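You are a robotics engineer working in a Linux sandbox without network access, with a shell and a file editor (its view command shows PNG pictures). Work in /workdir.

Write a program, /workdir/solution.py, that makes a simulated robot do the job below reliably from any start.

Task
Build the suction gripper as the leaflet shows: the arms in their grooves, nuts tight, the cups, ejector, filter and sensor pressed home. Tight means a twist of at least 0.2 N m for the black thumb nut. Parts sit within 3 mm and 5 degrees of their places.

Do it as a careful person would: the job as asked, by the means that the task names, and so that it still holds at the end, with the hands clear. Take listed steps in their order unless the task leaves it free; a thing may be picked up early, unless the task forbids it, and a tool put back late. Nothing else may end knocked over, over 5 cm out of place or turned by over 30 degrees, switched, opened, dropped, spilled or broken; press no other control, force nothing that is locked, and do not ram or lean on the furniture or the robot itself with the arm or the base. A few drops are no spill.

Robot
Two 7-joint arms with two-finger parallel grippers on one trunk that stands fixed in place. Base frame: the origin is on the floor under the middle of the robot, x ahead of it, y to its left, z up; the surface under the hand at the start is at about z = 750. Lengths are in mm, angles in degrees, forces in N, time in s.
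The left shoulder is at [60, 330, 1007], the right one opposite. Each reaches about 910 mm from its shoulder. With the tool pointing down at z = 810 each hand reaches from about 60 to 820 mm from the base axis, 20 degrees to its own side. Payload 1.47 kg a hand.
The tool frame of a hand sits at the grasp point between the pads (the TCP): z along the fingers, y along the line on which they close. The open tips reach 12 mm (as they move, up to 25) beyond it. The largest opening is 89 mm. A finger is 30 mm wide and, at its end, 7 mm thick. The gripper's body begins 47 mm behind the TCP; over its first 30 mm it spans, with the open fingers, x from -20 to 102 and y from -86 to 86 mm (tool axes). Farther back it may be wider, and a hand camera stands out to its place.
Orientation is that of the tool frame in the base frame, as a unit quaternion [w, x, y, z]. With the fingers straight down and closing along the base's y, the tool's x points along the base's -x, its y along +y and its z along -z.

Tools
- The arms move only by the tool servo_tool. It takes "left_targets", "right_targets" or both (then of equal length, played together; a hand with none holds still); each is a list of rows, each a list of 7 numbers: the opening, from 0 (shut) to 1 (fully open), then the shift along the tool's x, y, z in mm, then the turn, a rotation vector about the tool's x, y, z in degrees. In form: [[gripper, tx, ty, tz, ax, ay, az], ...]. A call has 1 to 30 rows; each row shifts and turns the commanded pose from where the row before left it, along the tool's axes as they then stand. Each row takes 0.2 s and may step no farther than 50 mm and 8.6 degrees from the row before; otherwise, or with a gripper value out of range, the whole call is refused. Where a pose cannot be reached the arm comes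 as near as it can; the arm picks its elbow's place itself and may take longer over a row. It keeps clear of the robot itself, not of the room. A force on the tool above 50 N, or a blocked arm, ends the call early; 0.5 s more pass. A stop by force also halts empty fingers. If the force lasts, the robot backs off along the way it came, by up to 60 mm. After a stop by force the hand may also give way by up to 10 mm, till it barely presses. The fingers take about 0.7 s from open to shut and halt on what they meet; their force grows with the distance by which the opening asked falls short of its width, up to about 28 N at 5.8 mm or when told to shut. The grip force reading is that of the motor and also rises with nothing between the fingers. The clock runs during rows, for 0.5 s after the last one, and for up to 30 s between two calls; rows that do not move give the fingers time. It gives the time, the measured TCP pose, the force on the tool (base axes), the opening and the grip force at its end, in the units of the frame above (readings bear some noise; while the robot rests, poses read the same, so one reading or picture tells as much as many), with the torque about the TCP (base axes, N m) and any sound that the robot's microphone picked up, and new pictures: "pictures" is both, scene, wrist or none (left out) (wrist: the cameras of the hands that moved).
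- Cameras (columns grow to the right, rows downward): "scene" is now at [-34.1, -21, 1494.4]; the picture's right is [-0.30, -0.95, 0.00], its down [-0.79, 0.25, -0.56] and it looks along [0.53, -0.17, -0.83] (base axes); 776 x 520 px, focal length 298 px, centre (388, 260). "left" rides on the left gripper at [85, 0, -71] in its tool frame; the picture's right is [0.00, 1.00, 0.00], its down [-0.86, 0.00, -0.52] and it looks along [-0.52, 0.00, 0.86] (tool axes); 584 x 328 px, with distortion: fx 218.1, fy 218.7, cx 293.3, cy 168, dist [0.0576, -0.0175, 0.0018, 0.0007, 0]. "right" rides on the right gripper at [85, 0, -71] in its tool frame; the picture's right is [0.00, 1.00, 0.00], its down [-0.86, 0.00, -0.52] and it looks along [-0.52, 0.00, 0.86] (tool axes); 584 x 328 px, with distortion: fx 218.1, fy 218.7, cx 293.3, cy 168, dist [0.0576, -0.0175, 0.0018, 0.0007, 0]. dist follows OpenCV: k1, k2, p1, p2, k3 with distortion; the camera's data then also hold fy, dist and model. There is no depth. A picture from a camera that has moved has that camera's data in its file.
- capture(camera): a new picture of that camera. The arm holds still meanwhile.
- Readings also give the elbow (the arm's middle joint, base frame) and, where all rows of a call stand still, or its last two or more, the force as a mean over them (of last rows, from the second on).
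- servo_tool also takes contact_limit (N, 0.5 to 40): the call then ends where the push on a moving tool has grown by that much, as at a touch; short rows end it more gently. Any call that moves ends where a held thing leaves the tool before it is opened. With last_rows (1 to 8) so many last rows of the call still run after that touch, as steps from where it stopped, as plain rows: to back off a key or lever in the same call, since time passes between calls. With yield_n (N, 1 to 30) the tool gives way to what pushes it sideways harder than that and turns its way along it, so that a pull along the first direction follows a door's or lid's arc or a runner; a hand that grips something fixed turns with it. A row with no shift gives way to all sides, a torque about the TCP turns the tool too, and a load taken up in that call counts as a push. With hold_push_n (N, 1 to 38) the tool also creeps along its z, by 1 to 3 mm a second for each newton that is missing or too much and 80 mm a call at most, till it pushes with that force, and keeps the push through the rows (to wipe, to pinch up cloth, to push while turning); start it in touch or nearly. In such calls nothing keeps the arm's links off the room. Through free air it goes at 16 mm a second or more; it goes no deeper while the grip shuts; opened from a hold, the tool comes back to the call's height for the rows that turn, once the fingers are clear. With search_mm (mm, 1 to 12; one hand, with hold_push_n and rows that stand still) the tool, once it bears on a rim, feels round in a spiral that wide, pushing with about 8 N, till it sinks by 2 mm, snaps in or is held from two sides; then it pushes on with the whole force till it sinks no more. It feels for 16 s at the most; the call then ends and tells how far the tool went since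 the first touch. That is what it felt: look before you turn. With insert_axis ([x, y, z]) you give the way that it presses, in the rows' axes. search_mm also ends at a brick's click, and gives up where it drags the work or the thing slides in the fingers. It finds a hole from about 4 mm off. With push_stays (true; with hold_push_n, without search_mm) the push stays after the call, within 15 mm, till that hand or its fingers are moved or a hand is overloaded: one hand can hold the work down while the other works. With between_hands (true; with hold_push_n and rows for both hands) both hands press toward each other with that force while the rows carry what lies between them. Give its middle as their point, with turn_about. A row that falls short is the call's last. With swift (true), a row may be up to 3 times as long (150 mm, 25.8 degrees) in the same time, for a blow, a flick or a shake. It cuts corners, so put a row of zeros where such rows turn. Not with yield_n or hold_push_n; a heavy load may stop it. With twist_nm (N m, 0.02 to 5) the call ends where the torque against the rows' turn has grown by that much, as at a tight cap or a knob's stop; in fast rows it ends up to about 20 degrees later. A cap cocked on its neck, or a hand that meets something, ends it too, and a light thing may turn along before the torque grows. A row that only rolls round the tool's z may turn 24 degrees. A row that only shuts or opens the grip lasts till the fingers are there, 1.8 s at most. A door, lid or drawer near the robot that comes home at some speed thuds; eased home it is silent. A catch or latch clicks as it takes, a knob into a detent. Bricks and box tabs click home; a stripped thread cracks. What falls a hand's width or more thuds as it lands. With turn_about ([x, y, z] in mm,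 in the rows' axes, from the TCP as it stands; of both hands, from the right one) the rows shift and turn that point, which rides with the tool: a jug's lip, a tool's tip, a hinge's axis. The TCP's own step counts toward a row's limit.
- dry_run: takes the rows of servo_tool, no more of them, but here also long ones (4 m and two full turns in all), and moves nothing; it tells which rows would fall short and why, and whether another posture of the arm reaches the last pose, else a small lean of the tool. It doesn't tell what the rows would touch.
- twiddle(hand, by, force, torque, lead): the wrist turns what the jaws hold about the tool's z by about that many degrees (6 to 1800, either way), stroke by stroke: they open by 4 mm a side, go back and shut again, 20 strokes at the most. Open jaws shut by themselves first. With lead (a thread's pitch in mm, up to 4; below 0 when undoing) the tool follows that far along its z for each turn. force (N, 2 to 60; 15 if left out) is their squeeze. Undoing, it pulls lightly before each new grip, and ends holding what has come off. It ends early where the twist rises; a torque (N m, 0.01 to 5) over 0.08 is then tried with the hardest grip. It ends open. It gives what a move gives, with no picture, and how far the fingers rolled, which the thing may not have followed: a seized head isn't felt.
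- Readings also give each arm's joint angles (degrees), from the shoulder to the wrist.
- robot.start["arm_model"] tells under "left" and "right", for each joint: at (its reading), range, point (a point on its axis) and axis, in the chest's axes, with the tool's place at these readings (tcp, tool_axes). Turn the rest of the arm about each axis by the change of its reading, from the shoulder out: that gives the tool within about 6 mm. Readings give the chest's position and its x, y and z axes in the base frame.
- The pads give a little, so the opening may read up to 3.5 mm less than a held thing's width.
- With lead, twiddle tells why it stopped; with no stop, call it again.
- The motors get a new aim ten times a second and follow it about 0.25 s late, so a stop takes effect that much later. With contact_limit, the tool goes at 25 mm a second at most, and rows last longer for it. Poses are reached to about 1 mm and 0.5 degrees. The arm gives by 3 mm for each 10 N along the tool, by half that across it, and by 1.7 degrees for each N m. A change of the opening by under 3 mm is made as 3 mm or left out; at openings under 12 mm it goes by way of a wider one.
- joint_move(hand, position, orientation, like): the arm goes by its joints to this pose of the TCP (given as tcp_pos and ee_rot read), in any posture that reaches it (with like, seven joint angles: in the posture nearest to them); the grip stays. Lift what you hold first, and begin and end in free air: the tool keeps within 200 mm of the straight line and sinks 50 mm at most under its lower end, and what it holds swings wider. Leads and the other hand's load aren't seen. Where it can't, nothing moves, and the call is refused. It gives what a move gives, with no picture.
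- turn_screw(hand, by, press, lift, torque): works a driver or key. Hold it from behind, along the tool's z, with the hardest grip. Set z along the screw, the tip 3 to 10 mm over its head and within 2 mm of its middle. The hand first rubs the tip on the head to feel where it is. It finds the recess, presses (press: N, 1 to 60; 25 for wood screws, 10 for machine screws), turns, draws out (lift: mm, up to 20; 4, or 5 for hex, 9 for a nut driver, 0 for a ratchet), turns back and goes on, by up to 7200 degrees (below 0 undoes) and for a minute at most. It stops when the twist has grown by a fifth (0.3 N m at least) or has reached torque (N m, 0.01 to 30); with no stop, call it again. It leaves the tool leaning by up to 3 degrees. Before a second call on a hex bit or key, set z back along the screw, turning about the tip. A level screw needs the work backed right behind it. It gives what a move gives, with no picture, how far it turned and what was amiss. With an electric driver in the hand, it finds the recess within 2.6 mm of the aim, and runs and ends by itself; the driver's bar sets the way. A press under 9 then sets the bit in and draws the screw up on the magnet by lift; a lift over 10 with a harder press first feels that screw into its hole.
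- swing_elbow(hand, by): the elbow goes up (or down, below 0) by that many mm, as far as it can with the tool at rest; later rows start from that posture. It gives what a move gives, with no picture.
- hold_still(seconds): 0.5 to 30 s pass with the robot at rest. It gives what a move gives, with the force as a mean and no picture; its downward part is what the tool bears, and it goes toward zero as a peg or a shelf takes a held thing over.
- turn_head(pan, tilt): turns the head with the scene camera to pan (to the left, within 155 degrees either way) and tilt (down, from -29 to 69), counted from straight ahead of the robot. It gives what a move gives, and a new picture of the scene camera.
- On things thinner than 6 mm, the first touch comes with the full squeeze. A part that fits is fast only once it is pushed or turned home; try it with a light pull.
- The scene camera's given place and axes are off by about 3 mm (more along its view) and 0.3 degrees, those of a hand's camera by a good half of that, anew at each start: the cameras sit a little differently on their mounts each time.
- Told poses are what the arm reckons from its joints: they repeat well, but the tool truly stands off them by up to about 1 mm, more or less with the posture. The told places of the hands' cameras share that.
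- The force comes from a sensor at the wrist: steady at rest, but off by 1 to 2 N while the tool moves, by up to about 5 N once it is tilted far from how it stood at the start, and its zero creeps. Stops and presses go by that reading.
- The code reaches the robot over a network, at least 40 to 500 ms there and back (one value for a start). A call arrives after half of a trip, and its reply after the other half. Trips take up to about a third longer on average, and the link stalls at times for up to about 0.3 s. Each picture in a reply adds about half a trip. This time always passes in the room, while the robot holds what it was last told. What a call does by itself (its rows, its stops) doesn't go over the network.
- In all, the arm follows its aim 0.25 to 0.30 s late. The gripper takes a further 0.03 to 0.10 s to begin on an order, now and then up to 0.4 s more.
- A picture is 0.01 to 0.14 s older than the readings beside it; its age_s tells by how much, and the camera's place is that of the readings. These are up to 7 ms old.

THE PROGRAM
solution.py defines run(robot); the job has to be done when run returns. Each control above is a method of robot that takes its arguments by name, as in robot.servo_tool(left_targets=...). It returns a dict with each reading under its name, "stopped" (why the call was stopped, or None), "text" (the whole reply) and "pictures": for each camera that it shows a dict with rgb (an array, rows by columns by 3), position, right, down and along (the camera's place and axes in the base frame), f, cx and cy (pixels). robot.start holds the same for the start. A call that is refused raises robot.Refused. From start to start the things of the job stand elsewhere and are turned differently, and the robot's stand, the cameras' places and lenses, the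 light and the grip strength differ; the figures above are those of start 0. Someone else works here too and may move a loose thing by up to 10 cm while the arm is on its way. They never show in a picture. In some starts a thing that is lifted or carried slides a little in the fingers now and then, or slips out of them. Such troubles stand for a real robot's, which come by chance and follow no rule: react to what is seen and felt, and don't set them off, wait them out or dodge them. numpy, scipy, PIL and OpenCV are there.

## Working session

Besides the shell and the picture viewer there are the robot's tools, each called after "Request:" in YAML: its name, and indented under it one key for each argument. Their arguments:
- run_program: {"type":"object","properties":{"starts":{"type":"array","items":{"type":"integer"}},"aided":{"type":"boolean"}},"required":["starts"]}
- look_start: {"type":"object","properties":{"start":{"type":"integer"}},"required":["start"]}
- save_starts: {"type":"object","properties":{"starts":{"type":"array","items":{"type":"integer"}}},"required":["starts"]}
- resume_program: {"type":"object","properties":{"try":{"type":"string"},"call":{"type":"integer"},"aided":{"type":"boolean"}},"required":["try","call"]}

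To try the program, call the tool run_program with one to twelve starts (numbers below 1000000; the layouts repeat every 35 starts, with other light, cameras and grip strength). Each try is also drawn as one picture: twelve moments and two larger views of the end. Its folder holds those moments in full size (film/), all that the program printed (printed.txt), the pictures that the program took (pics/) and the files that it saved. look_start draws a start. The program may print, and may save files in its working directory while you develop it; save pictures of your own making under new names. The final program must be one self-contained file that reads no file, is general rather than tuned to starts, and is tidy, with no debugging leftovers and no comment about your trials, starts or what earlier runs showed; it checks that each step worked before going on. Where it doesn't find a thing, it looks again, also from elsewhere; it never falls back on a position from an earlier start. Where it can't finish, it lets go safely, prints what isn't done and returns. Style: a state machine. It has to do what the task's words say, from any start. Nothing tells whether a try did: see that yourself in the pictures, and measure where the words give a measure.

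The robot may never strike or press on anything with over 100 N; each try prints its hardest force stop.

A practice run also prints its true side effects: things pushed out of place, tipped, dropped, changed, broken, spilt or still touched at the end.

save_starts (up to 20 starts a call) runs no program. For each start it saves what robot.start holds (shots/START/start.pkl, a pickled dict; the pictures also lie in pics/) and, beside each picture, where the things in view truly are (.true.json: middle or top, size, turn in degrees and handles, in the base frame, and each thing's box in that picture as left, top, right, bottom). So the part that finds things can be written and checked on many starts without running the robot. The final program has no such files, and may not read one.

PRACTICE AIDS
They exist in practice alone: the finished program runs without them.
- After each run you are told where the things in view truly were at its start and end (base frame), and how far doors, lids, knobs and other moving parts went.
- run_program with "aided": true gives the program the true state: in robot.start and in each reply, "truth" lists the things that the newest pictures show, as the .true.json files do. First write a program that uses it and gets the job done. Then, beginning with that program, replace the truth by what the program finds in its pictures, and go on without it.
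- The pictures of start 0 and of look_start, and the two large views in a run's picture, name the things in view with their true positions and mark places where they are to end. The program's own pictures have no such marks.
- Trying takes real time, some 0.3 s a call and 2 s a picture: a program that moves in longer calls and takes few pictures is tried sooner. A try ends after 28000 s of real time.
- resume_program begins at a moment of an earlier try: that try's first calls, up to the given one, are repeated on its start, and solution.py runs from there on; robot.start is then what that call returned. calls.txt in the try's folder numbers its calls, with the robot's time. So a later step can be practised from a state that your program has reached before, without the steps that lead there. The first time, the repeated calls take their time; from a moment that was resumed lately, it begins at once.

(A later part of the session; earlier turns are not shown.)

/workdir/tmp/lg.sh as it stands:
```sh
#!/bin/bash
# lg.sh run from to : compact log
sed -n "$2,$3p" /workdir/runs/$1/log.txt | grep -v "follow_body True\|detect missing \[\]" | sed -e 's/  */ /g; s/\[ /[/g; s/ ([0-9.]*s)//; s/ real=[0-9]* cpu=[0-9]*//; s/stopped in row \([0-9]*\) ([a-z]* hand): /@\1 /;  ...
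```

```bash
cd /workdir; wc -l src/*.py; cat src/g_job.py
```

```text
   263 src/a_geom.py
   127 src/b_models.py
   205 src/c_hands.py
   318 src/d_vision.py
   583 src/e_world.py
   101 src/exlib.py
    42 src/exlib2.py
   490 src/f_plan.py
   559 src/g_job.py
    36 src/vis.py
    81 src/z_debug.py
    57 src/z_exp.py
  2862 total

# ---------------------------------------------------------------- the job

class Job:
    """The state machine. Each state is a method that gives the next state."""
    FIRST_STATION = vec(490, 170, 1100), vec(580, 190, 750)
    STATIONS = np.array([((-290, 150, 290), (-220, 170, 0)), ((-90, 390, 280), (-50, 340, 0)),
                         ((120, 300, 290), (50, 250, 0)), ((90, 50, 300), (20, 50, 0))], float)
    SPOTS = vec((0, 0), (1.6, 0), (-1.6, 0), (0, 1.4), (0, -1.4), (3.2, 0), (-3.2, 0),
                (1.8, 1.5), (-1.8, -1.5), (-1.8, 1.5), (1.8, -1.5))
    MOST_TOURS, MOST_TRIES, MOST_MISHAPS = 10, 16, 40
    TWIST, PUSH = 0.3, 32

    def __init__(self, robot):
        self.link, self.world = Link(robot), World()
        self.hands = {side: Hand(self.link, side) for side in SHOULDER}
        self.pilot = Pilot(self.world, self.hands)
        self.random = np.random.default_rng(0)
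        self.count = collections.Counter()
        self.hand = self.hands['left']
        self.slot = self.route = self.hold = self.stop = None
        self.part = self.held = None        # the part in work and, while it is held, its pose in the tool's frame
        self.grasped = None                 # that pose as the grasp has left it
        self.hint = None                    # where a part has gone missing
        self.failed = []                    # (side, tool pose) of holds that haven't worked

    def run(self):
        state = self.survey
        while state:
            try:
                state = state()
            except (Mishap, ArithmeticError, ValueError, IndexError) as mishap:
                print(f'{mishap}.')
                state = self.recover if self.may_try('mishaps', self.MOST_MISHAPS) else self.finish

    def may_try(self, what, most):
        self.count[what] += 1
        return self.count[what] <= most

    # ------------------------------------------------------------ looking

    def look(self):
        picture = self.link.call('capture', camera=self.hand.side)['pictures'][self.hand.side]
        view = View(self.hand, picture)
        if self.held:
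            self.part.pose = view.tool @ self.held
        if self.world.board:
            view.balance(self.world.things())
        return view

    def look_from(self, eye, target):
        """A list of the view from eye toward target; it is empty if the hand in work can't get there."""
        along = unit(target - eye)
        right, rolls = unit(across(Y, along)), np.arange(0, 360, 15)
        cameras = Pose(np.stack([right, np.cross(along, right), along], -1) @ spin(2, rolls), eye)
        tools = cameras @ CAMERA_MOUNT.inverse()
        joints, costs = best_posture(self.hand.side, tools)
        clear = (Room(self.world, []).gaps(tools, FULL_OPENING, False, 20) > 20) & (angle(tools.axis, -Z) < 62)
        costs = np.where(clear, costs + 2 * np.sin(np.radians(rolls)) ** 2, np.inf)
        for best in np.argsort(costs)[:min(3, np.isfinite(costs).sum())]:
            with contextlib.suppress(NoWay):
                self.pilot.travel(self.hand, tools[best], joints[best])
                self.hand.set_opening(FULL_OPENING)
                return [self.look()]
        return []

    def look_around(self, point, out, up, bearings):
        """Views of a point from several sides, by the hand on its side."""
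        self.hand = self.hands['left' if point[1] > 0 else 'right']
        back = bearing(SHOULDER[self.hand.side] - point)
        return [view for turned_by in bearings
                for view in self.look_from(point + up * Z + out * heading(back + turned_by), point)]

    def look_closely(self, slot):
        """Two close views of a slot, about square to each other; the first is taken from here if that will do."""
        point = self.world.seat(slot)(slot.kind.solid.middle)
        eye = (self.hand.pose @ CAMERA_MOUNT).inverse()(point)
        if norm(eye) > 220 or angle(eye, Z) > 30:
            return self.look_around(point, 85, 145, (-45, 45)) or self.look_around(point, 85, 200, (0,))
        views = [self.look()]
        for out in heading(bearing(views[0].camera.pos - point) + vec(90, -90, 60, -60)):
            if len(views) < 2:
                views += self.look_from(point + 145 * Z + 85 * out, point)
        return views

    def tour(self):
        """Views of the whole bench by both hands; each tour stands a little elsewhere than the one before."""
        views, stray = [], 40 * min(self.count['tours'] - 1, 1.5)
        for self.hand in sorted(self.hands.values(), key=lambda hand: hand is not self.hand):
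            def visit(station, frame):
                eye, target = frame(station * self.pilot.outward(self.hand))
                shift = stray * self.random.normal(size=3) * (1, 1, 0.3)
                views.extend(self.look_from(eye + shift, target + across(shift, Z) * self.random.uniform(-1, 1.5)))

            visit(np.array(self.FIRST_STATION), Pose())
            if self.world.board or self.world.find_board(views):
                for station in self.STATIONS:
                    visit(station, self.world.board)
        return views

    def see_held(self, view):
        """Looks how the part has shifted and turned in the fingers since the grasp. The camera can't tell a shift
        along its line of sight, so a shift that it sees is put down mostly to the part's weight."""
        kind, tool = self.part.kind, view.tool
        if kind.is_arm and abs(self.grasped.rot[1, 0]) > 0.5:
            return      # held by a nipple, the arm swivels freely, and it comes level as it is set down
        grasped = squeezed(kind, self.grasped, view.width)
        plain, down = unit(np.cross(Y, grasped(kind.solid.middle) - self.hand.camera.pos)), across(-tool.rot[2], Y)
        slide = unit(plain + 5 * dot(plain, down) * down)
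        moves = scipy.linalg.block_diag([slide, Y, np.cross(slide, Y)], np.eye(3))
        pivots = np.arange(-30, 31, 6) if kind.is_arm else np.arange(-12, 13, 6)
        rolls, pinched = [0], (TIP - 6) * Z
        if kind.is_cup:             # the pads squash it
            tool = tool @ Pose(np.diag([1, min(1, (view.width + 1) / np.ptp(grasped(kind.solid.skin(1.5))[:, 1])), 1]))
        if kind is ORANGE_CUP:      # they meet only its rim, on which it can roll as well
            rolls, pinched = np.arange(-24, 25, 6), grasped(kind.solid.high[2] * Z)
        fit = Fit([(kind.solid, Pose())], tool @ grasped, (1.2, 0.3, 0.2, 0.7 + rolls[-1] / 12, pivots[-1] / 8, 0.7),
                  frame=tool @ Pose(pos=pinched), moves=moves)
        seen, _ = self.world.trace(self.part, [view], fit, grid((0, -3.5, 3.5), [0], [0], rolls, pivots, [0]))
        self.held = tool.inverse() @ seen
        self.part.pose = view.tool @ self.held
        if norm(turn_of(grasped.rot.T @ self.held.rot)) > 8:
            self.grasped = self.held

    def see_slot(self, slot, views):
        """Corrects where the body, or the board, and the slot's arm are."""
        if slot in self.world.sockets:
            self.world.follow_board(views)
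        elif not self.world.follow_body(views):
            self.world.body_lost = True
            raise Mishap('the body is not where it was')
        if slot.carrier:
            self.world.follow_arm(slot.carrier, views)

    # ------------------------------------------------------------ moving

    def bias(self, side, tools):
        """The added cost of holds like those that have failed, and of those far from where the hand is."""
        def likeness_to(pose, shift, twist):
            turned_by = np.degrees(np.arccos(np.clip((np.einsum('nij,ij->n', tools.rot, pose.rot) - 1) / 2, -1, 1)))
            return np.exp(-(norm(tools.pos - pose.pos) / shift) ** 2 - (turned_by / twist) ** 2)

        cost = sum(6 * likeness_to(pose, 12, 25) for failed_side, pose in self.failed if failed_side == side)
        return cost + (2.5 - 2.5 * likeness_to(self.hand.pose, 400, 30) if side == self.hand.side else 3)

    def come_over(self, hold):
        self.hold, self.hand = hold, self.hands[hold.side]
        self.pilot.travel(self.hand, hold.hover, hold.joints)
        self.hand.set_opening(hold.opening)

    def reach_down(self, hold):
        """Takes the open hand from over a hold down to it."""
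        hand, out = self.hand, way_out(hold.tool, hold.ducks)
        hand.go(hold.hover, hold.opening)
        for off, stride in (10, 5), (0, 1.5):
            if hand.move(hold.tool.shifted(off * out), stride=stride, contact_limit=4)['stopped']:
                left = dot(hand.pose.pos - hold.tool.pos, out)
                if left > 2.5:
                    raise Mishap(f'the fingers met something {left:.0f} mm short of the {self.part.kind.name}')
                hand.move(hand.aim.shifted(out))
                break

    def lower(self, by, force):
        """Lowers the hand gently; tells whether it met something."""
        return bool(self.hand.move(self.hand.aim.shifted(-by * Z), stride=1.5, contact_limit=force)['stopped'])

    def withdraw(self, opening=None):
        """Takes the hand up and away from what it has worked on."""
        hand = self.hand
        if opening is not None:
            hand.set_opening(opening)
        out = way_out(hand.aim, self.hold and self.hold.ducks)
        for by, stride in (15, 3), (HOVER - 15, 5):
            if hand.move(hand.aim.shifted(by * out), stride=stride, contact_limit=10)['stopped']:
                raise Mishap(f'the {hand.side} hand was held back')

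    def check_held(self):
        if self.hand.width < 6:
            raise Mishap(f'the {self.part.kind.name} is not in the fingers')

    def height_over(self, seat):
        self.check_held()
        return (self.hand.pose @ self.held).pos[2] - seat.pos[2]

    def line_up(self, seat, height):
        """Moves the part from where it was just seen to stand square over a seat; tells how far off it was."""
        pose = self.part.pose
        if self.part.kind.is_arm:
            rot = seat.rot @ spin(2, 180 * (dot(seat.rot[:, 0], pose.rot[:, 0]) < 0)) @ pose.rot.T
        else:
            rot = turn_between(pose.axis, seat.axis)
        shift = seat.pos + height * Z - pose.pos
        if self.hand.move(self.hand.aim.turned(rot, pose.pos).shifted(shift), stride=5, contact_limit=5)['stopped']:
            self.check_held()
            raise Mishap(f'the {self.part.kind.name} met something over its place')
        return norm(across(shift, Z)) + norm(turn_of(rot)) / 4

    def bear(self, zero, push):
        """Sets how hard the hand pushes down, and yields sideways. zero is the force's reading in free air."""
        hand = self.hand
        return hand.move(hand.aim.shifted(hand.compliance @ (hand.force - zero - push * Z)), stride=0.8)

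    def ease_off(self, zero):
        for _ in range(3):
            if norm(self.hand.force - zero) > 2:
                self.bear(zero, 0)

    def press(self, zero, travel):
        """Pushes down harder by steps till something snaps home, then eases off; tells whether the push got firm."""
        hand, snaps, start, stopped = self.hand, self.link.snaps, self.hand.pose.pos, False
        while True:
            push, gone = max((hand.force - zero)[2], 0), hand.pose.pos - start
            if stopped or self.link.snaps > snaps or push > self.PUSH or -gone[2] > travel:
                break
            step = hand.compliance @ (hand.force - zero - (push + 5) * Z) - Z - across(gone, Z) / 2
            stopped = hand.move(hand.aim.shifted(step), stride=0.8)['stopped']
        self.ease_off(zero)
        return push > self.PUSH - 4

    def is_caught(self):
        """Whether something holds the part against small moves to both sides."""
        hand, middle, line, ends = self.hand, self.hand.aim, unit(across(self.hand.aim.rot[:, 1], Z)), []
        for by in 2, -2:
            hand.move(middle.shifted(by * line), stride=1)
            ends.append(dot(hand.force + hand.pose.pos, line))
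        hand.move(middle, stride=1)
        return ends[1] > ends[0]

    def is_fast(self, zero):
        """Whether the part stays against a light pull."""
        self.hand.move(self.hand.aim.shifted(self.hand.compliance @ (6 * Z)), stride=1)
        pull = (zero - self.hand.force)[2]
        self.ease_off(zero)
        return pull > 3

    def slide_on(self, slot):
        """Lowers an arm over its stud, feeling round if it sticks."""
        hand, seat = self.hand, self.world.seat(slot)
        self.lower(self.height_over(seat) + 1.5, 6)
        if self.height_over(seat) > 3:
            hand.servo([[0] * 7] * 3, hold_push_n=10, search_mm=5, insert_axis=(hand.pose.rot.T @ -Z).tolist())
            hand.aim = hand.pose
        return self.height_over(seat) < slot.entry / 2

    def probe(self, slot, zero):
        """Lowers the part where it is and leans on it; tells whether it has found its stud, nipple or hole."""
        seat = self.world.seat(slot)
        if not self.lower(self.height_over(seat) - slot.slack + 5, 2.5):
            raise Mishap(f'the {self.part.kind.name} met nothing at its place')
        touched = self.height_over(seat)
        if touched < slot.entry - 4:
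            return True
        for push in (4, 7, 9) if slot.snaps else (3, 5):
            self.bear(zero, push)
            if touched - self.height_over(seat) > 1.3:
                return True
        return False

    def feel_in(self, slot, zero):
        """Probes at spots round the place, the nearest first, and then takes the part as deep as it will go.
        Tells whether it stays there."""
        hand, seat, snaps = self.hand, self.world.seat(slot), self.link.snaps
        over, line = hand.aim, unit(across(hand.aim.rot[:, 1], Z))
        for number, spot in enumerate(self.SPOTS):
            if number:
                hand.move(hand.aim.shifted((over.pos[2] - hand.aim.pos[2]) * Z), stride=3)
                hand.move(over.shifted(spot @ [np.cross(Z, line), line]), stride=3)
            if self.probe(slot, zero):
                break
        else:
            return False
        if slot.snaps:
            self.press(zero, slot.entry + 2)
        else:
            self.ease_off(zero)
            self.lower(max(self.height_over(seat) - slot.slack, 0) + 2, 3)
        if self.link.snaps > snaps:
            return True
        if self.part.kind.is_cup:
            return self.is_fast(zero)
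        return self.height_over(seat) < slot.entry - 2.8 and self.is_caught()

    def straighten(self, slot):
        """Turns a cup that the fingers hold on its nipple till it stands upright."""
        for _ in range(3):
            views = [self.look()]
            self.see_slot(slot, views)
            if not self.world.follow_part(slot, views) or self.world.astray(slot) or self.world.misfit(slot)[1] < 1.5:
                return
            pose = slot.part.pose
            upright = self.hand.aim.turned(turn_between(pose.axis, self.world.seat(slot).axis), pose.pos + 5 * Z)
            self.hand.move(upright, stride=1, contact_limit=8)

    def leave(self, pose, slot=None):
        """Notes that the part is no longer carried."""
        self.held, self.part.views = None, []
        self.world.put(self.part, pose, slot)

    # ------------------------------------------------------------ states

    def survey(self):
        """Finds the board, the body and the parts."""
        if not self.may_try('tours', self.MOST_TOURS):
            return self.finish
        views = self.tour()
        if not views or not self.world.map_bench(views):
            self.world.board = None
            return self.survey
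        self.world.detect(views)
        return self.choose

    def search(self):
        """Looks for what has gone missing: first near where it was, then all over."""
        world, slot, hint, self.hint = self.world, self.slot, self.hint, None
        if slot.tried and not slot.part and world.missing(slot.kind) and not world.body_lost:
            views = self.look_closely(slot)
            self.see_slot(slot, views)
            world.find_seated(slot, views)
            if slot.part:
                return self.choose
        if hint is not None:
            views = self.look_around(vec(*hint[:2], world.board.pos[2]), 105, 260, (-70, 70))
        elif self.may_try('tours', self.MOST_TOURS):
            views = self.tour()
        else:
            return self.finish
        if views:
            if world.follow_body(views) or hint is None and world.find_body(views):
                world.body_lost = False
            world.weed(views)
            world.detect(views, True, max(self.count['tours'] - 3, 0))
        self.count['searches'] += hint is None
        return self.choose

    def choose(self):
        """Picks the next thing to do for the first slot that isn't done."""
        world = self.world
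        self.slot = slot = next((slot for slot in world.slots if not slot.done), None)
        if not slot:
            return self.inspect
        unseen = any(map(world.missing, KINDS)) and self.count['searches'] < 1
        if world.body_lost or not slot.part and (unseen or not world.loose(slot.kind)):
            return self.search
        if not self.may_try(slot, self.MOST_TRIES):
            return self.finish
        if slot.part:
            return self.verify if slot.kind.is_arm else self.fasten
        for self.part, waits in errands(world, slot):
            self.route = Route(world, self.part, waits, self.bias)
            self.hold = self.route.pick()
            if self.hold:
                self.count['approaches'] = 0
                return self.approach
        print(f'There is no way to take the {slot.kind.name} where it lies.')
        for part in world.loose(slot.kind):
            world.given_up.append(part)
            world.forget(part)
        return self.search

    def approach(self):
        """Goes over the part and looks at it from close by."""
        self.come_over(self.hold)
        view, before = self.look(), self.part.middle
        if not self.world.refresh(self.part, view):
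            print(f'The {self.part.kind.name} is not where it was.')
            self.world.given_up.append(self.part)
            return self.miss_part(self.part.middle)
        hold = self.hold = self.route.pick()
        if not hold or not self.may_try('approaches', 4):
            return self.choose
        near = norm(hold.hover.pos - view.tool.pos) < 25 and norm(turn_of(view.tool.rot.T @ hold.tool.rot)) < 25
        steady = norm(self.part.middle - before) < 8 or self.count['approaches'] > 2
        return self.grasp if near and steady and hold.side == self.hand.side else self.approach

    def miss_part(self, hint):
        self.world.forget(self.part)
        self.held, self.hint, self.count['searches'] = None, hint, 0
        return self.search

    def grasp(self):
        """Takes the part and lifts it."""
        hand, hold = self.hand, self.hold
        self.reach_down(hold)
        hand.set_opening(0)
        self.held = self.grasped = Pose(pos=(hand.pose.inverse() @ hold.tool).pos * (1, 0, 1)) @ hold.grip.inverse()
        self.count['troubles with this grip'] = 0
        self.check_held()
        self.world.put(self.part, self.part.pose)
        self.withdraw()
        self.check_held()
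        return self.carry

    def carry(self):
        """Looks how the part sits in the fingers, and takes it over its next stop."""
        self.check_held()
        self.see_held(self.look())
        found = self.route.leads_on and self.route.place(self.hand.side, self.held.inverse())
        if not found:
            return self.lay_down
        self.stop, self.hold = found
        self.slot.tried |= self.stop.slot is self.slot
        clear = 27 + (self.stop.slot.entry if self.stop.slot else 0)
        self.pilot.travel(self.hand, self.hold.tool.shifted(clear * Z), self.hold.joints, self.part)
        self.check_held()
        return self.mount if self.stop.slot else self.set_down

    def set_down(self):
        """Leaves the part at a free spot."""
        self.see_held(self.look())
        self.line_up(self.stop.pose, 6)
        self.lower(6.5, 3)
        self.check_held()
        self.leave(self.stop.rest)
        self.part.put_aside = True
        self.withdraw(self.hold.opening)
        return self.choose

    def lay_down(self):
        """Leaves the part at a free spot, tilted just as it is held."""
        hand, spot, yaws = self.hand, self.route.free_spot(), np.arange(-150, 181, 30)
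        pose = hand.pose @ self.held
        under = vec(*pose(self.part.kind.solid.middle)[:2], pose(self.part.kind.solid.skin(5))[:, 2].min())
        tools = Pose(spin(2, yaws), spot + 60 * Z) @ hand.pose.shifted(-under)
        joints, costs = best_posture(hand.side, tools, -60)
        best = (costs + abs(yaws) / 30).argmin()
        self.part.pose = pose
        self.pilot.travel(hand, tools[best], joints[best], self.part)
        return self.let_go

    def let_go(self):
        """Lowers the part on to whatever is under it and leaves it there."""
        if self.hand.width > 6:
            self.lower(np.clip(self.hand.pose.pos[2] - TABLE_TOP, 0, 300), 3)
        then = self.miss_part(self.hand.pose.pos)
        self.withdraw(self.hold.opening)
        return then

    def mount(self):
        """Lines the part up over its slot."""
        slot, grasped = self.stop.slot, self.grasped
        for number, height in enumerate((12, 4, 4, 4, 4)):
            view = self.look()
            self.check_held()
            self.see_slot(slot, [view])
            self.see_held(view)
            if self.grasped is not grasped:
                raise Mishap(f'the {self.part.kind.name} has turned in the fingers')
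            if self.line_up(self.world.seat(slot), slot.entry + height) < 1 and number > 1:
                break
        return self.insert

    def insert(self):
        """Puts the part in, and lets it go once it is felt to stay."""
        slot, kind, snaps = self.stop.slot, self.part.kind, self.link.snaps
        if not (self.slide_on(slot) if kind.is_arm else self.feel_in(slot, self.hand.force)):
            raise Mishap(f'the {kind.name} did not go in')
        fast = kind.is_cup or self.link.snaps > snaps
        self.leave(self.world.seat(slot).shifted((not fast) * slot.slack * Z), slot)
        slot.fast = fast
        if kind.is_cup:
            self.straighten(slot)
        self.withdraw(self.hold.opening)
        return self.verify if slot is self.slot else self.choose

    def verify(self):
        """Looks at the part in its slot."""
        slot, world, self.part = self.slot, self.world, self.slot.part
        views = self.look_closely(slot)
        self.see_slot(slot, views)
        if not world.follow_part(slot, views):
            print(f'The {slot.name} is not in its place.')
            return self.miss_part(world.seat(slot).pos)
        leeway = min(self.count[slot, 'checks'] / 3, 1)
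        self.count[slot, 'checks'] += 1
        slot.done = (slot.fast or slot.kind.is_arm) and world.sits_well(slot, 2.3 + leeway / 2, 3 + 1.5 * leeway)
        if slot.done:
            print(f'The {slot.name} is in place.')
            self.failed = []
        elif world.astray(slot) or slot.kind.is_arm:
            world.put(slot.part, slot.part.pose)
        return self.choose

    def fasten(self):
        """Turns a nut tight, presses a fitting home with the fingertips, or a cup by a new grip on it."""
        slot, kind, self.part = self.slot, self.slot.kind, self.slot.part
        grips = turning_grips() if kind is NUT else seating_grips(kind) if kind.is_cup else pressing_grips(kind)
        for _ in range(2):
            upright = self.world.seat(slot).shifted(self.world.misfit(slot)[0][2] * Z)
            hold = best_hold(grips.holds(Room(self.world, [self.part]), upright, 1, bias=self.bias))
            if not hold:
                raise Mishap(f'the {slot.name} is out of reach')
            self.come_over(hold)
            self.see_slot(slot, [self.look()])
        self.reach_down(hold)
        zero, snaps = self.hand.force, self.link.snaps
        if kind is NUT:
            slot.fast = self.tighten()
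        elif kind.is_cup:
            self.hand.set_opening(0)
            if not (slot.fast and self.world.sits_well(slot, 2.3, 14)):
                slot.fast = self.press(zero, slot.entry + 4) or self.link.snaps > snaps
            self.straighten(slot)
            self.hand.set_opening(hold.opening)
        else:
            self.lower(14, 3)
            slot.fast = self.press(zero, slot.entry + 2) or self.link.snaps > snaps
        self.withdraw()
        return self.verify

    def tighten(self):
        hand = self.hand
        for _ in range(4):
            reply = self.link.call('twiddle', hand=hand.side, by=1800, lead=1, torque=self.TWIST)
            hand.aim, hand.opening = hand.pose, hand.width
            if reply['stopped']:
                return 'torque' in reply['stopped']
        return False

    def inspect(self):
        """Looks over the whole gripper once more, and closely at what seems amiss."""
        world = self.world
        if self.may_try('inspections', 4):
            halves = world.body(grid([0], (70, -70), [95]))
            views = [view for half in halves for view in self.look_around(half, 130, 170, (-60, 60))]
            world.follow_body(views)
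            for self.slot in world.slots:
                chosen = world.best_views(views, self.slot.part.middle, 3)
                if chosen and not (world.follow_part(self.slot, chosen) and world.sits_well(self.slot, 3, 5)):
                    return self.verify
        return self.finish

    def recover(self):
        """Gets the hand clear after a mishap. A part that is still held gets a second try, and then a new grip."""
        hand = self.hand
        if self.hold:
            self.failed.append((self.hold.side, self.hold.tool))
        hand.aim = hand.pose
        if not self.held:
            self.withdraw(max(hand.opening, self.hold.opening if self.hold else 0))
            return self.choose if self.world.leaflet else self.survey
        if hand.width < 6 or not self.may_try('troubles with this grip', 3):
            return self.let_go
        self.withdraw()
        return self.lay_down if self.world.body_lost or self.count['troubles with this grip'] > 1 else self.carry

    def finish(self):
        """Lets go of what is still held, takes the hands clear and tells what isn't done."""
        for step in [self.lay_down, self.let_go] if self.held else []:
            with contextlib.suppress(Mishap):
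                step()
        for hand in self.hands.values():
            with contextlib.suppress(Mishap):
                self.pilot.park(hand)
        undone = [slot.name for slot in self.world.slots if not slot.done]
        print('Not done: ' + ', '.join(undone) + '.' if undone else 'The gripper is built.')


def run(robot):
    Job(robot).run()
```

```bash
cd /workdir; tmp/lg.sh 020_start708 836 930 250
```

```text
CHOOSE t=1192 call=474
 pick blue cup [647.9 -475.7 773.9] -> near cup of the right arm stages 1: right c5.7 lean 0 alpha 0 roll -0 open 52 at [648. -475.7 795.9]
APPROACH t=1192 call=474
 #475 joint r T2.6 p [685.1 -206.4 1067.7] F [0.6 0.3 0.1] w 88.4 
 #476 joint r T2.0 p [647.6 -475.8 850.4] F [-0.7 -0.1 0.5] w 88.4 
 #477 r n1 d[0. 0. 0.] T1.2 p [647.6 -475.8 851.2] F [-0.7 0.1 0.1] w 52.5 
 #478 look 112
 refresh blue cup True est [647.5 -476.1 774.2] tilt 0.0 yaw 0.0 | true err [1.5 0.9 0.2] tilt 0 yaw 163.0
 pick blue cup [647.5 -476.1 774.2] -> near cup of the right arm stages 1: right c3.6 lean 0 alpha 0 roll 0 open 52 at [647.5 -476.1 796.2]
GRASP t=1198 call=478
 #479 r n2 d[-0.6 -0.4 0.3] T1.9 p [647.4 -476.1 850.9] F [-0.8 0.3 0. ] w 52.5 
 #480 r n9 d[-0. -0. -45.] T2.4 p [647.5 -476.7 806.5] F [-0.6 0.1 0.4] w 52.5 
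 #481 r n7 d[0. 0. -10.] T2.0 p [647.6 -476.3 796.2] F [-0.7 0.4 0.4] w 52.5 
 #482 r n1 d[0. 0. 0.] T1.3 p [647.6 -476.2 796.7] F [-1. 0.5 0.9] w 20.3 
 #483 r n5 d[-0. -0. 15.] T1.4 p [646.9 -476.3 811.1] F [-0.6 0.1 -0.1] w 0.0 @5 the held thing left the tool
PRINT the right hand was held back. 
RECOVER t=1207 call=483
LET_GO t=1207 call=483
 #484 r n1 d[0. 0. 0.] T1.2 p [647. -476.4 811.4] F [-0.5 0.1 0.1] w 52.5 
 #485 r n5 d[0. -0. 15.] T1.6 p [647.1 -476.3 826. ] F [-0.5 0.2 -0.1] w 52.5 
 #486 r n8 d[0. -0. 40.] T2.3 p [646.9 -476.4 866.1] F [-0.7 0.2 0. ] w 52.5 
SEARCH t=1212 call=486
 #487 joint r T2.4 p [604.9 -402. 1116.6] F [0.3 0.3 0.7] w 52.5 
 #488 joint r T1.6 p [605.4 -402.4 916.4] F [0.4 0.3 0.1] w 52.5 
 #489 r n1 d[0. 0. 0.] T1.2 p [605.4 -402.2 916.3] F [0.3 0.2 0.7] w 88.7 
 #490 look 113
 #491 joint r T2.5 p [640. -514. 934.3] F [-1.4 0. -0.2] w 88.7 
 #492 look 114
CHOOSE t=1220 call=492
 pick blue cup [674.1 -553.4 763.3] -> near cup of the right arm stages 3: right c50.9 lean 23 alpha 90 roll 22 open 37 at [691.5 -553.7 785.7]
APPROACH t=1220 call=492
 #493 joint r T8.3 p [702.6 -536.7 906.4] F [-0.8 0.1 0.6] w 88.7 
 #494 joint r T1.0 p [702.4 -536.3 837.6] F [-0.8 0.3 0.4] w 88.7 
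 #495 r n1 d[0. 0. 0.] T1.2 p [702. -536.5 836.9] F [-0.8 0.2 0.5] w 37.1 
 #496 look 115
 refresh blue cup True est [674.4 -552.3 763.3] tilt 84.6 yaw -24.3 | true err [1.4 1.7 0.3] tilt 85 yaw -138.0
 pick blue cup [674.4 -552.3 763.3] -> near cup of the right arm stages 3: right c48.7 lean 23 alpha 90 roll 22 open 37 at [692.4 -551.4 785.3]
GRASP t=1230 call=496
 #497 r n1 d[-0.9 3.3 -0.5] T1.5 p [701.7 -533. 836.4] F [-0.7 0.1 0.6] w 37.1 
 #498 r n10 d[-7.5 -15. -41.8] T2.6 p [693.3 -547.7 794.7] F [-0.8 0.3 1.1] w 37.1 
 #499 r n7 d[-1.7 -3.3 -9.3] T2.0 p [692.4 -551.4 785.2] F [-0.6 0.1 1.4] w 37.1 
 #500 r n1 d[0. 0. 0.] T1.1 p [692.5 -551.3 785.5] F [-0.7 -0.1 1.1] w 22.9 
 #501 r n5 d[2.5 5. 13.9] T1.6 p [694.3 -546.2 798.6] F [-0.8 0. 0.3] w 22.0 
 #502 r n9 d[6.7 13.4 37.1] T2.4 p [701. -532.7 836.4] F [-0.7 -0.3 0.4] w 22.0 
CARRY t=1241 call=502
 #503 look 116
 trace blue cup q4.4 est [683.3 -530.8 818.7] tilt 88.2 yaw -26.1 | true err [4.3 -0.8 3.7] tilt 87 yaw 174.0
 place None tilt 83 right c31.5 lean 11 alpha 94 roll 0 open 52 at [397.1 7.7 783.7]
 #504 joint r T1.6 p [701.2 -532. 906.4] F [0.3 -0.3 0. ] w 22.0 
 #505 joint r T3.7 p [396.7 7.9 940.6] F [-0.5 0.4 -0.7] w 22.0 
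 #506 joint r T1.2 p [397.2 7.7 810.2] F [-0.5 0.4 0. ] w 22.0 
SET_DOWN t=1248 call=506
 #507 look 117
 trace blue cup q2.8 est [408.7 1.7 784.3] tilt 76.9 yaw 150.4 | true err [-3.3 5.7 -3.7] tilt 91 yaw 55.0
 #508 r n4 d[-1.5 0.1 -16.5] T1.7 p [396.3 7.3 794.3] F [-0.6 0.4 0.6] w 22.0 
 line_up off 3.96
 #509 r n5 d[-0. -0. -6.5] T1.6 p [396.1 7.8 789.1] F [-0.6 0. 2.8] w 22.0 
 #510 r n1 d[0. 0. 0.] T1.2 p [395.7 7.4 787.7] F [-1. 0.3 0.5] w 52.5 
 #511 r n6 d[-0. -0. 15.] T1.8 p [396.4 7.1 802.9] F [-0.8 0.2 0. ] w 52.5 
 #512 r n8 d[-0. -0. 40.] T2.2 p [395.8 7.4 842.8] F [-0.5 0.2 -0.3] w 52.5 
CHOOSE t=1256 call=512
 pick blue cup [410. 0. 763.3] -> near cup of the right arm stages 1: right c20.4 lean 53 alpha 30 roll 6 open 52 at [392.9 11.9 783.2]
APPROACH t=1256 call=512
 #513 joint r T4.4 p [400.2 -220.2 1099.8] F [-0.6 0.4 0.3] w 52.5 
 #514 joint r T3.0 p [396. 16.8 837.5] F [0.8 0.4 0.6] w 52.5 
 #515 look 118
 refresh blue cup True est [410.1 -21.5 763.6] tilt 84.0 yaw 124.2 | true err [1.1 -3.5 -14.4] tilt 97 yaw 69.0
 pick blue cup [410.1 -21.5 763.6] -> near cup of the right arm stages 1: right c19.5 lean 54 alpha 30 roll 6 open 52 at [399.8 -3.1 783.1]
APPROACH t=1264 call=515
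 #516 joint r T1.9 p [404. -0.3 838. ] F [-0.1 0.4 0.4] w 52.5 
 #517 look 119
 refresh blue cup True est [409.3 -19.4 764.8] tilt 83.0 yaw 123.9 | true err [0.3 -1.4 -13.2] tilt 97 yaw 69.0
 pick blue cup [409.3 -19.4 764.8] -> near cup of the right arm stages 1: right c17.4 lean 53 alpha 30 roll 6 open 52 at [400.4 -3.2 782.9]
GRASP t=1266 call=517
 #518 r n1 d[0.7 -0.2 -0.3] T1.5 p [405.4 0.5 837.2] F [0.2 0. 0.8] w 52.5 
 #519 r n9 d[-3.8 -2.7 -44.8] T2.4 p [401.8 -2.1 792.7] F [0.2 0.2 0.8] w 52.5 
 #520 r n7 d[-0.9 -0.6 -9.9] T2.1 p [400.6 -3.8 783. ] F [0.2 0.2 1. ] w 52.5 
 #521 r n1 d[0. 0. 0.] T1.7 p [401.2 -3.5 783.2] F [3.8 0.5 1. ] w 26.7 
 #522 r n5 d[1.3 0.9 14.9] T1.6 p [408.2 -4.3 799. ] F [11.8 0.2 1.2] w 26.1 
 #523 r n9 d[3.4 2.4 39.8] T2.5 p [411.3 -1.8 837.8] F [11.7 0.1 0.6] w 26.1 
CARRY t=1278 call=523
 #524 look 120
 trace blue cup q2.4 est [421.8 -19.1 821.9] tilt 83.4 yaw 123.9 | true err [1.8 4.9 -12.1] tilt 100 yaw 130.0
 place near cup of the right arm tilt 0 right c10.9 lean 30 alpha 30 roll -0 open 52 at [576. -226.3 897.9]
 #525 joint r T1.5 p [372.7 -44.7 967.8] F [11.8 0.1 0.2] w 26.1 
 #526 joint r T4.6 p [576.2 -223.3 934.2] F [-2.4 4.9 0. ] w 24.1 
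MOUNT t=1284 call=526
 #527 look 121
 follow_body False [640.4 -117.6 757.4] yaw 0.19
PRINT the body is not where it was. 
RECOVER t=1284 call=527
 #528 r n6 d[0. -0.1 15. ] T2.0 p [575.4 -224.3 949. ] F [-2.1 4.5 -0.5] w 24.1 
 #529 r n8 d[0.1 -0.3 40. ] T2.2 p [575.4 -223.5 989.2] F [-1.7 4.7 -0.4] w 24.1 
```

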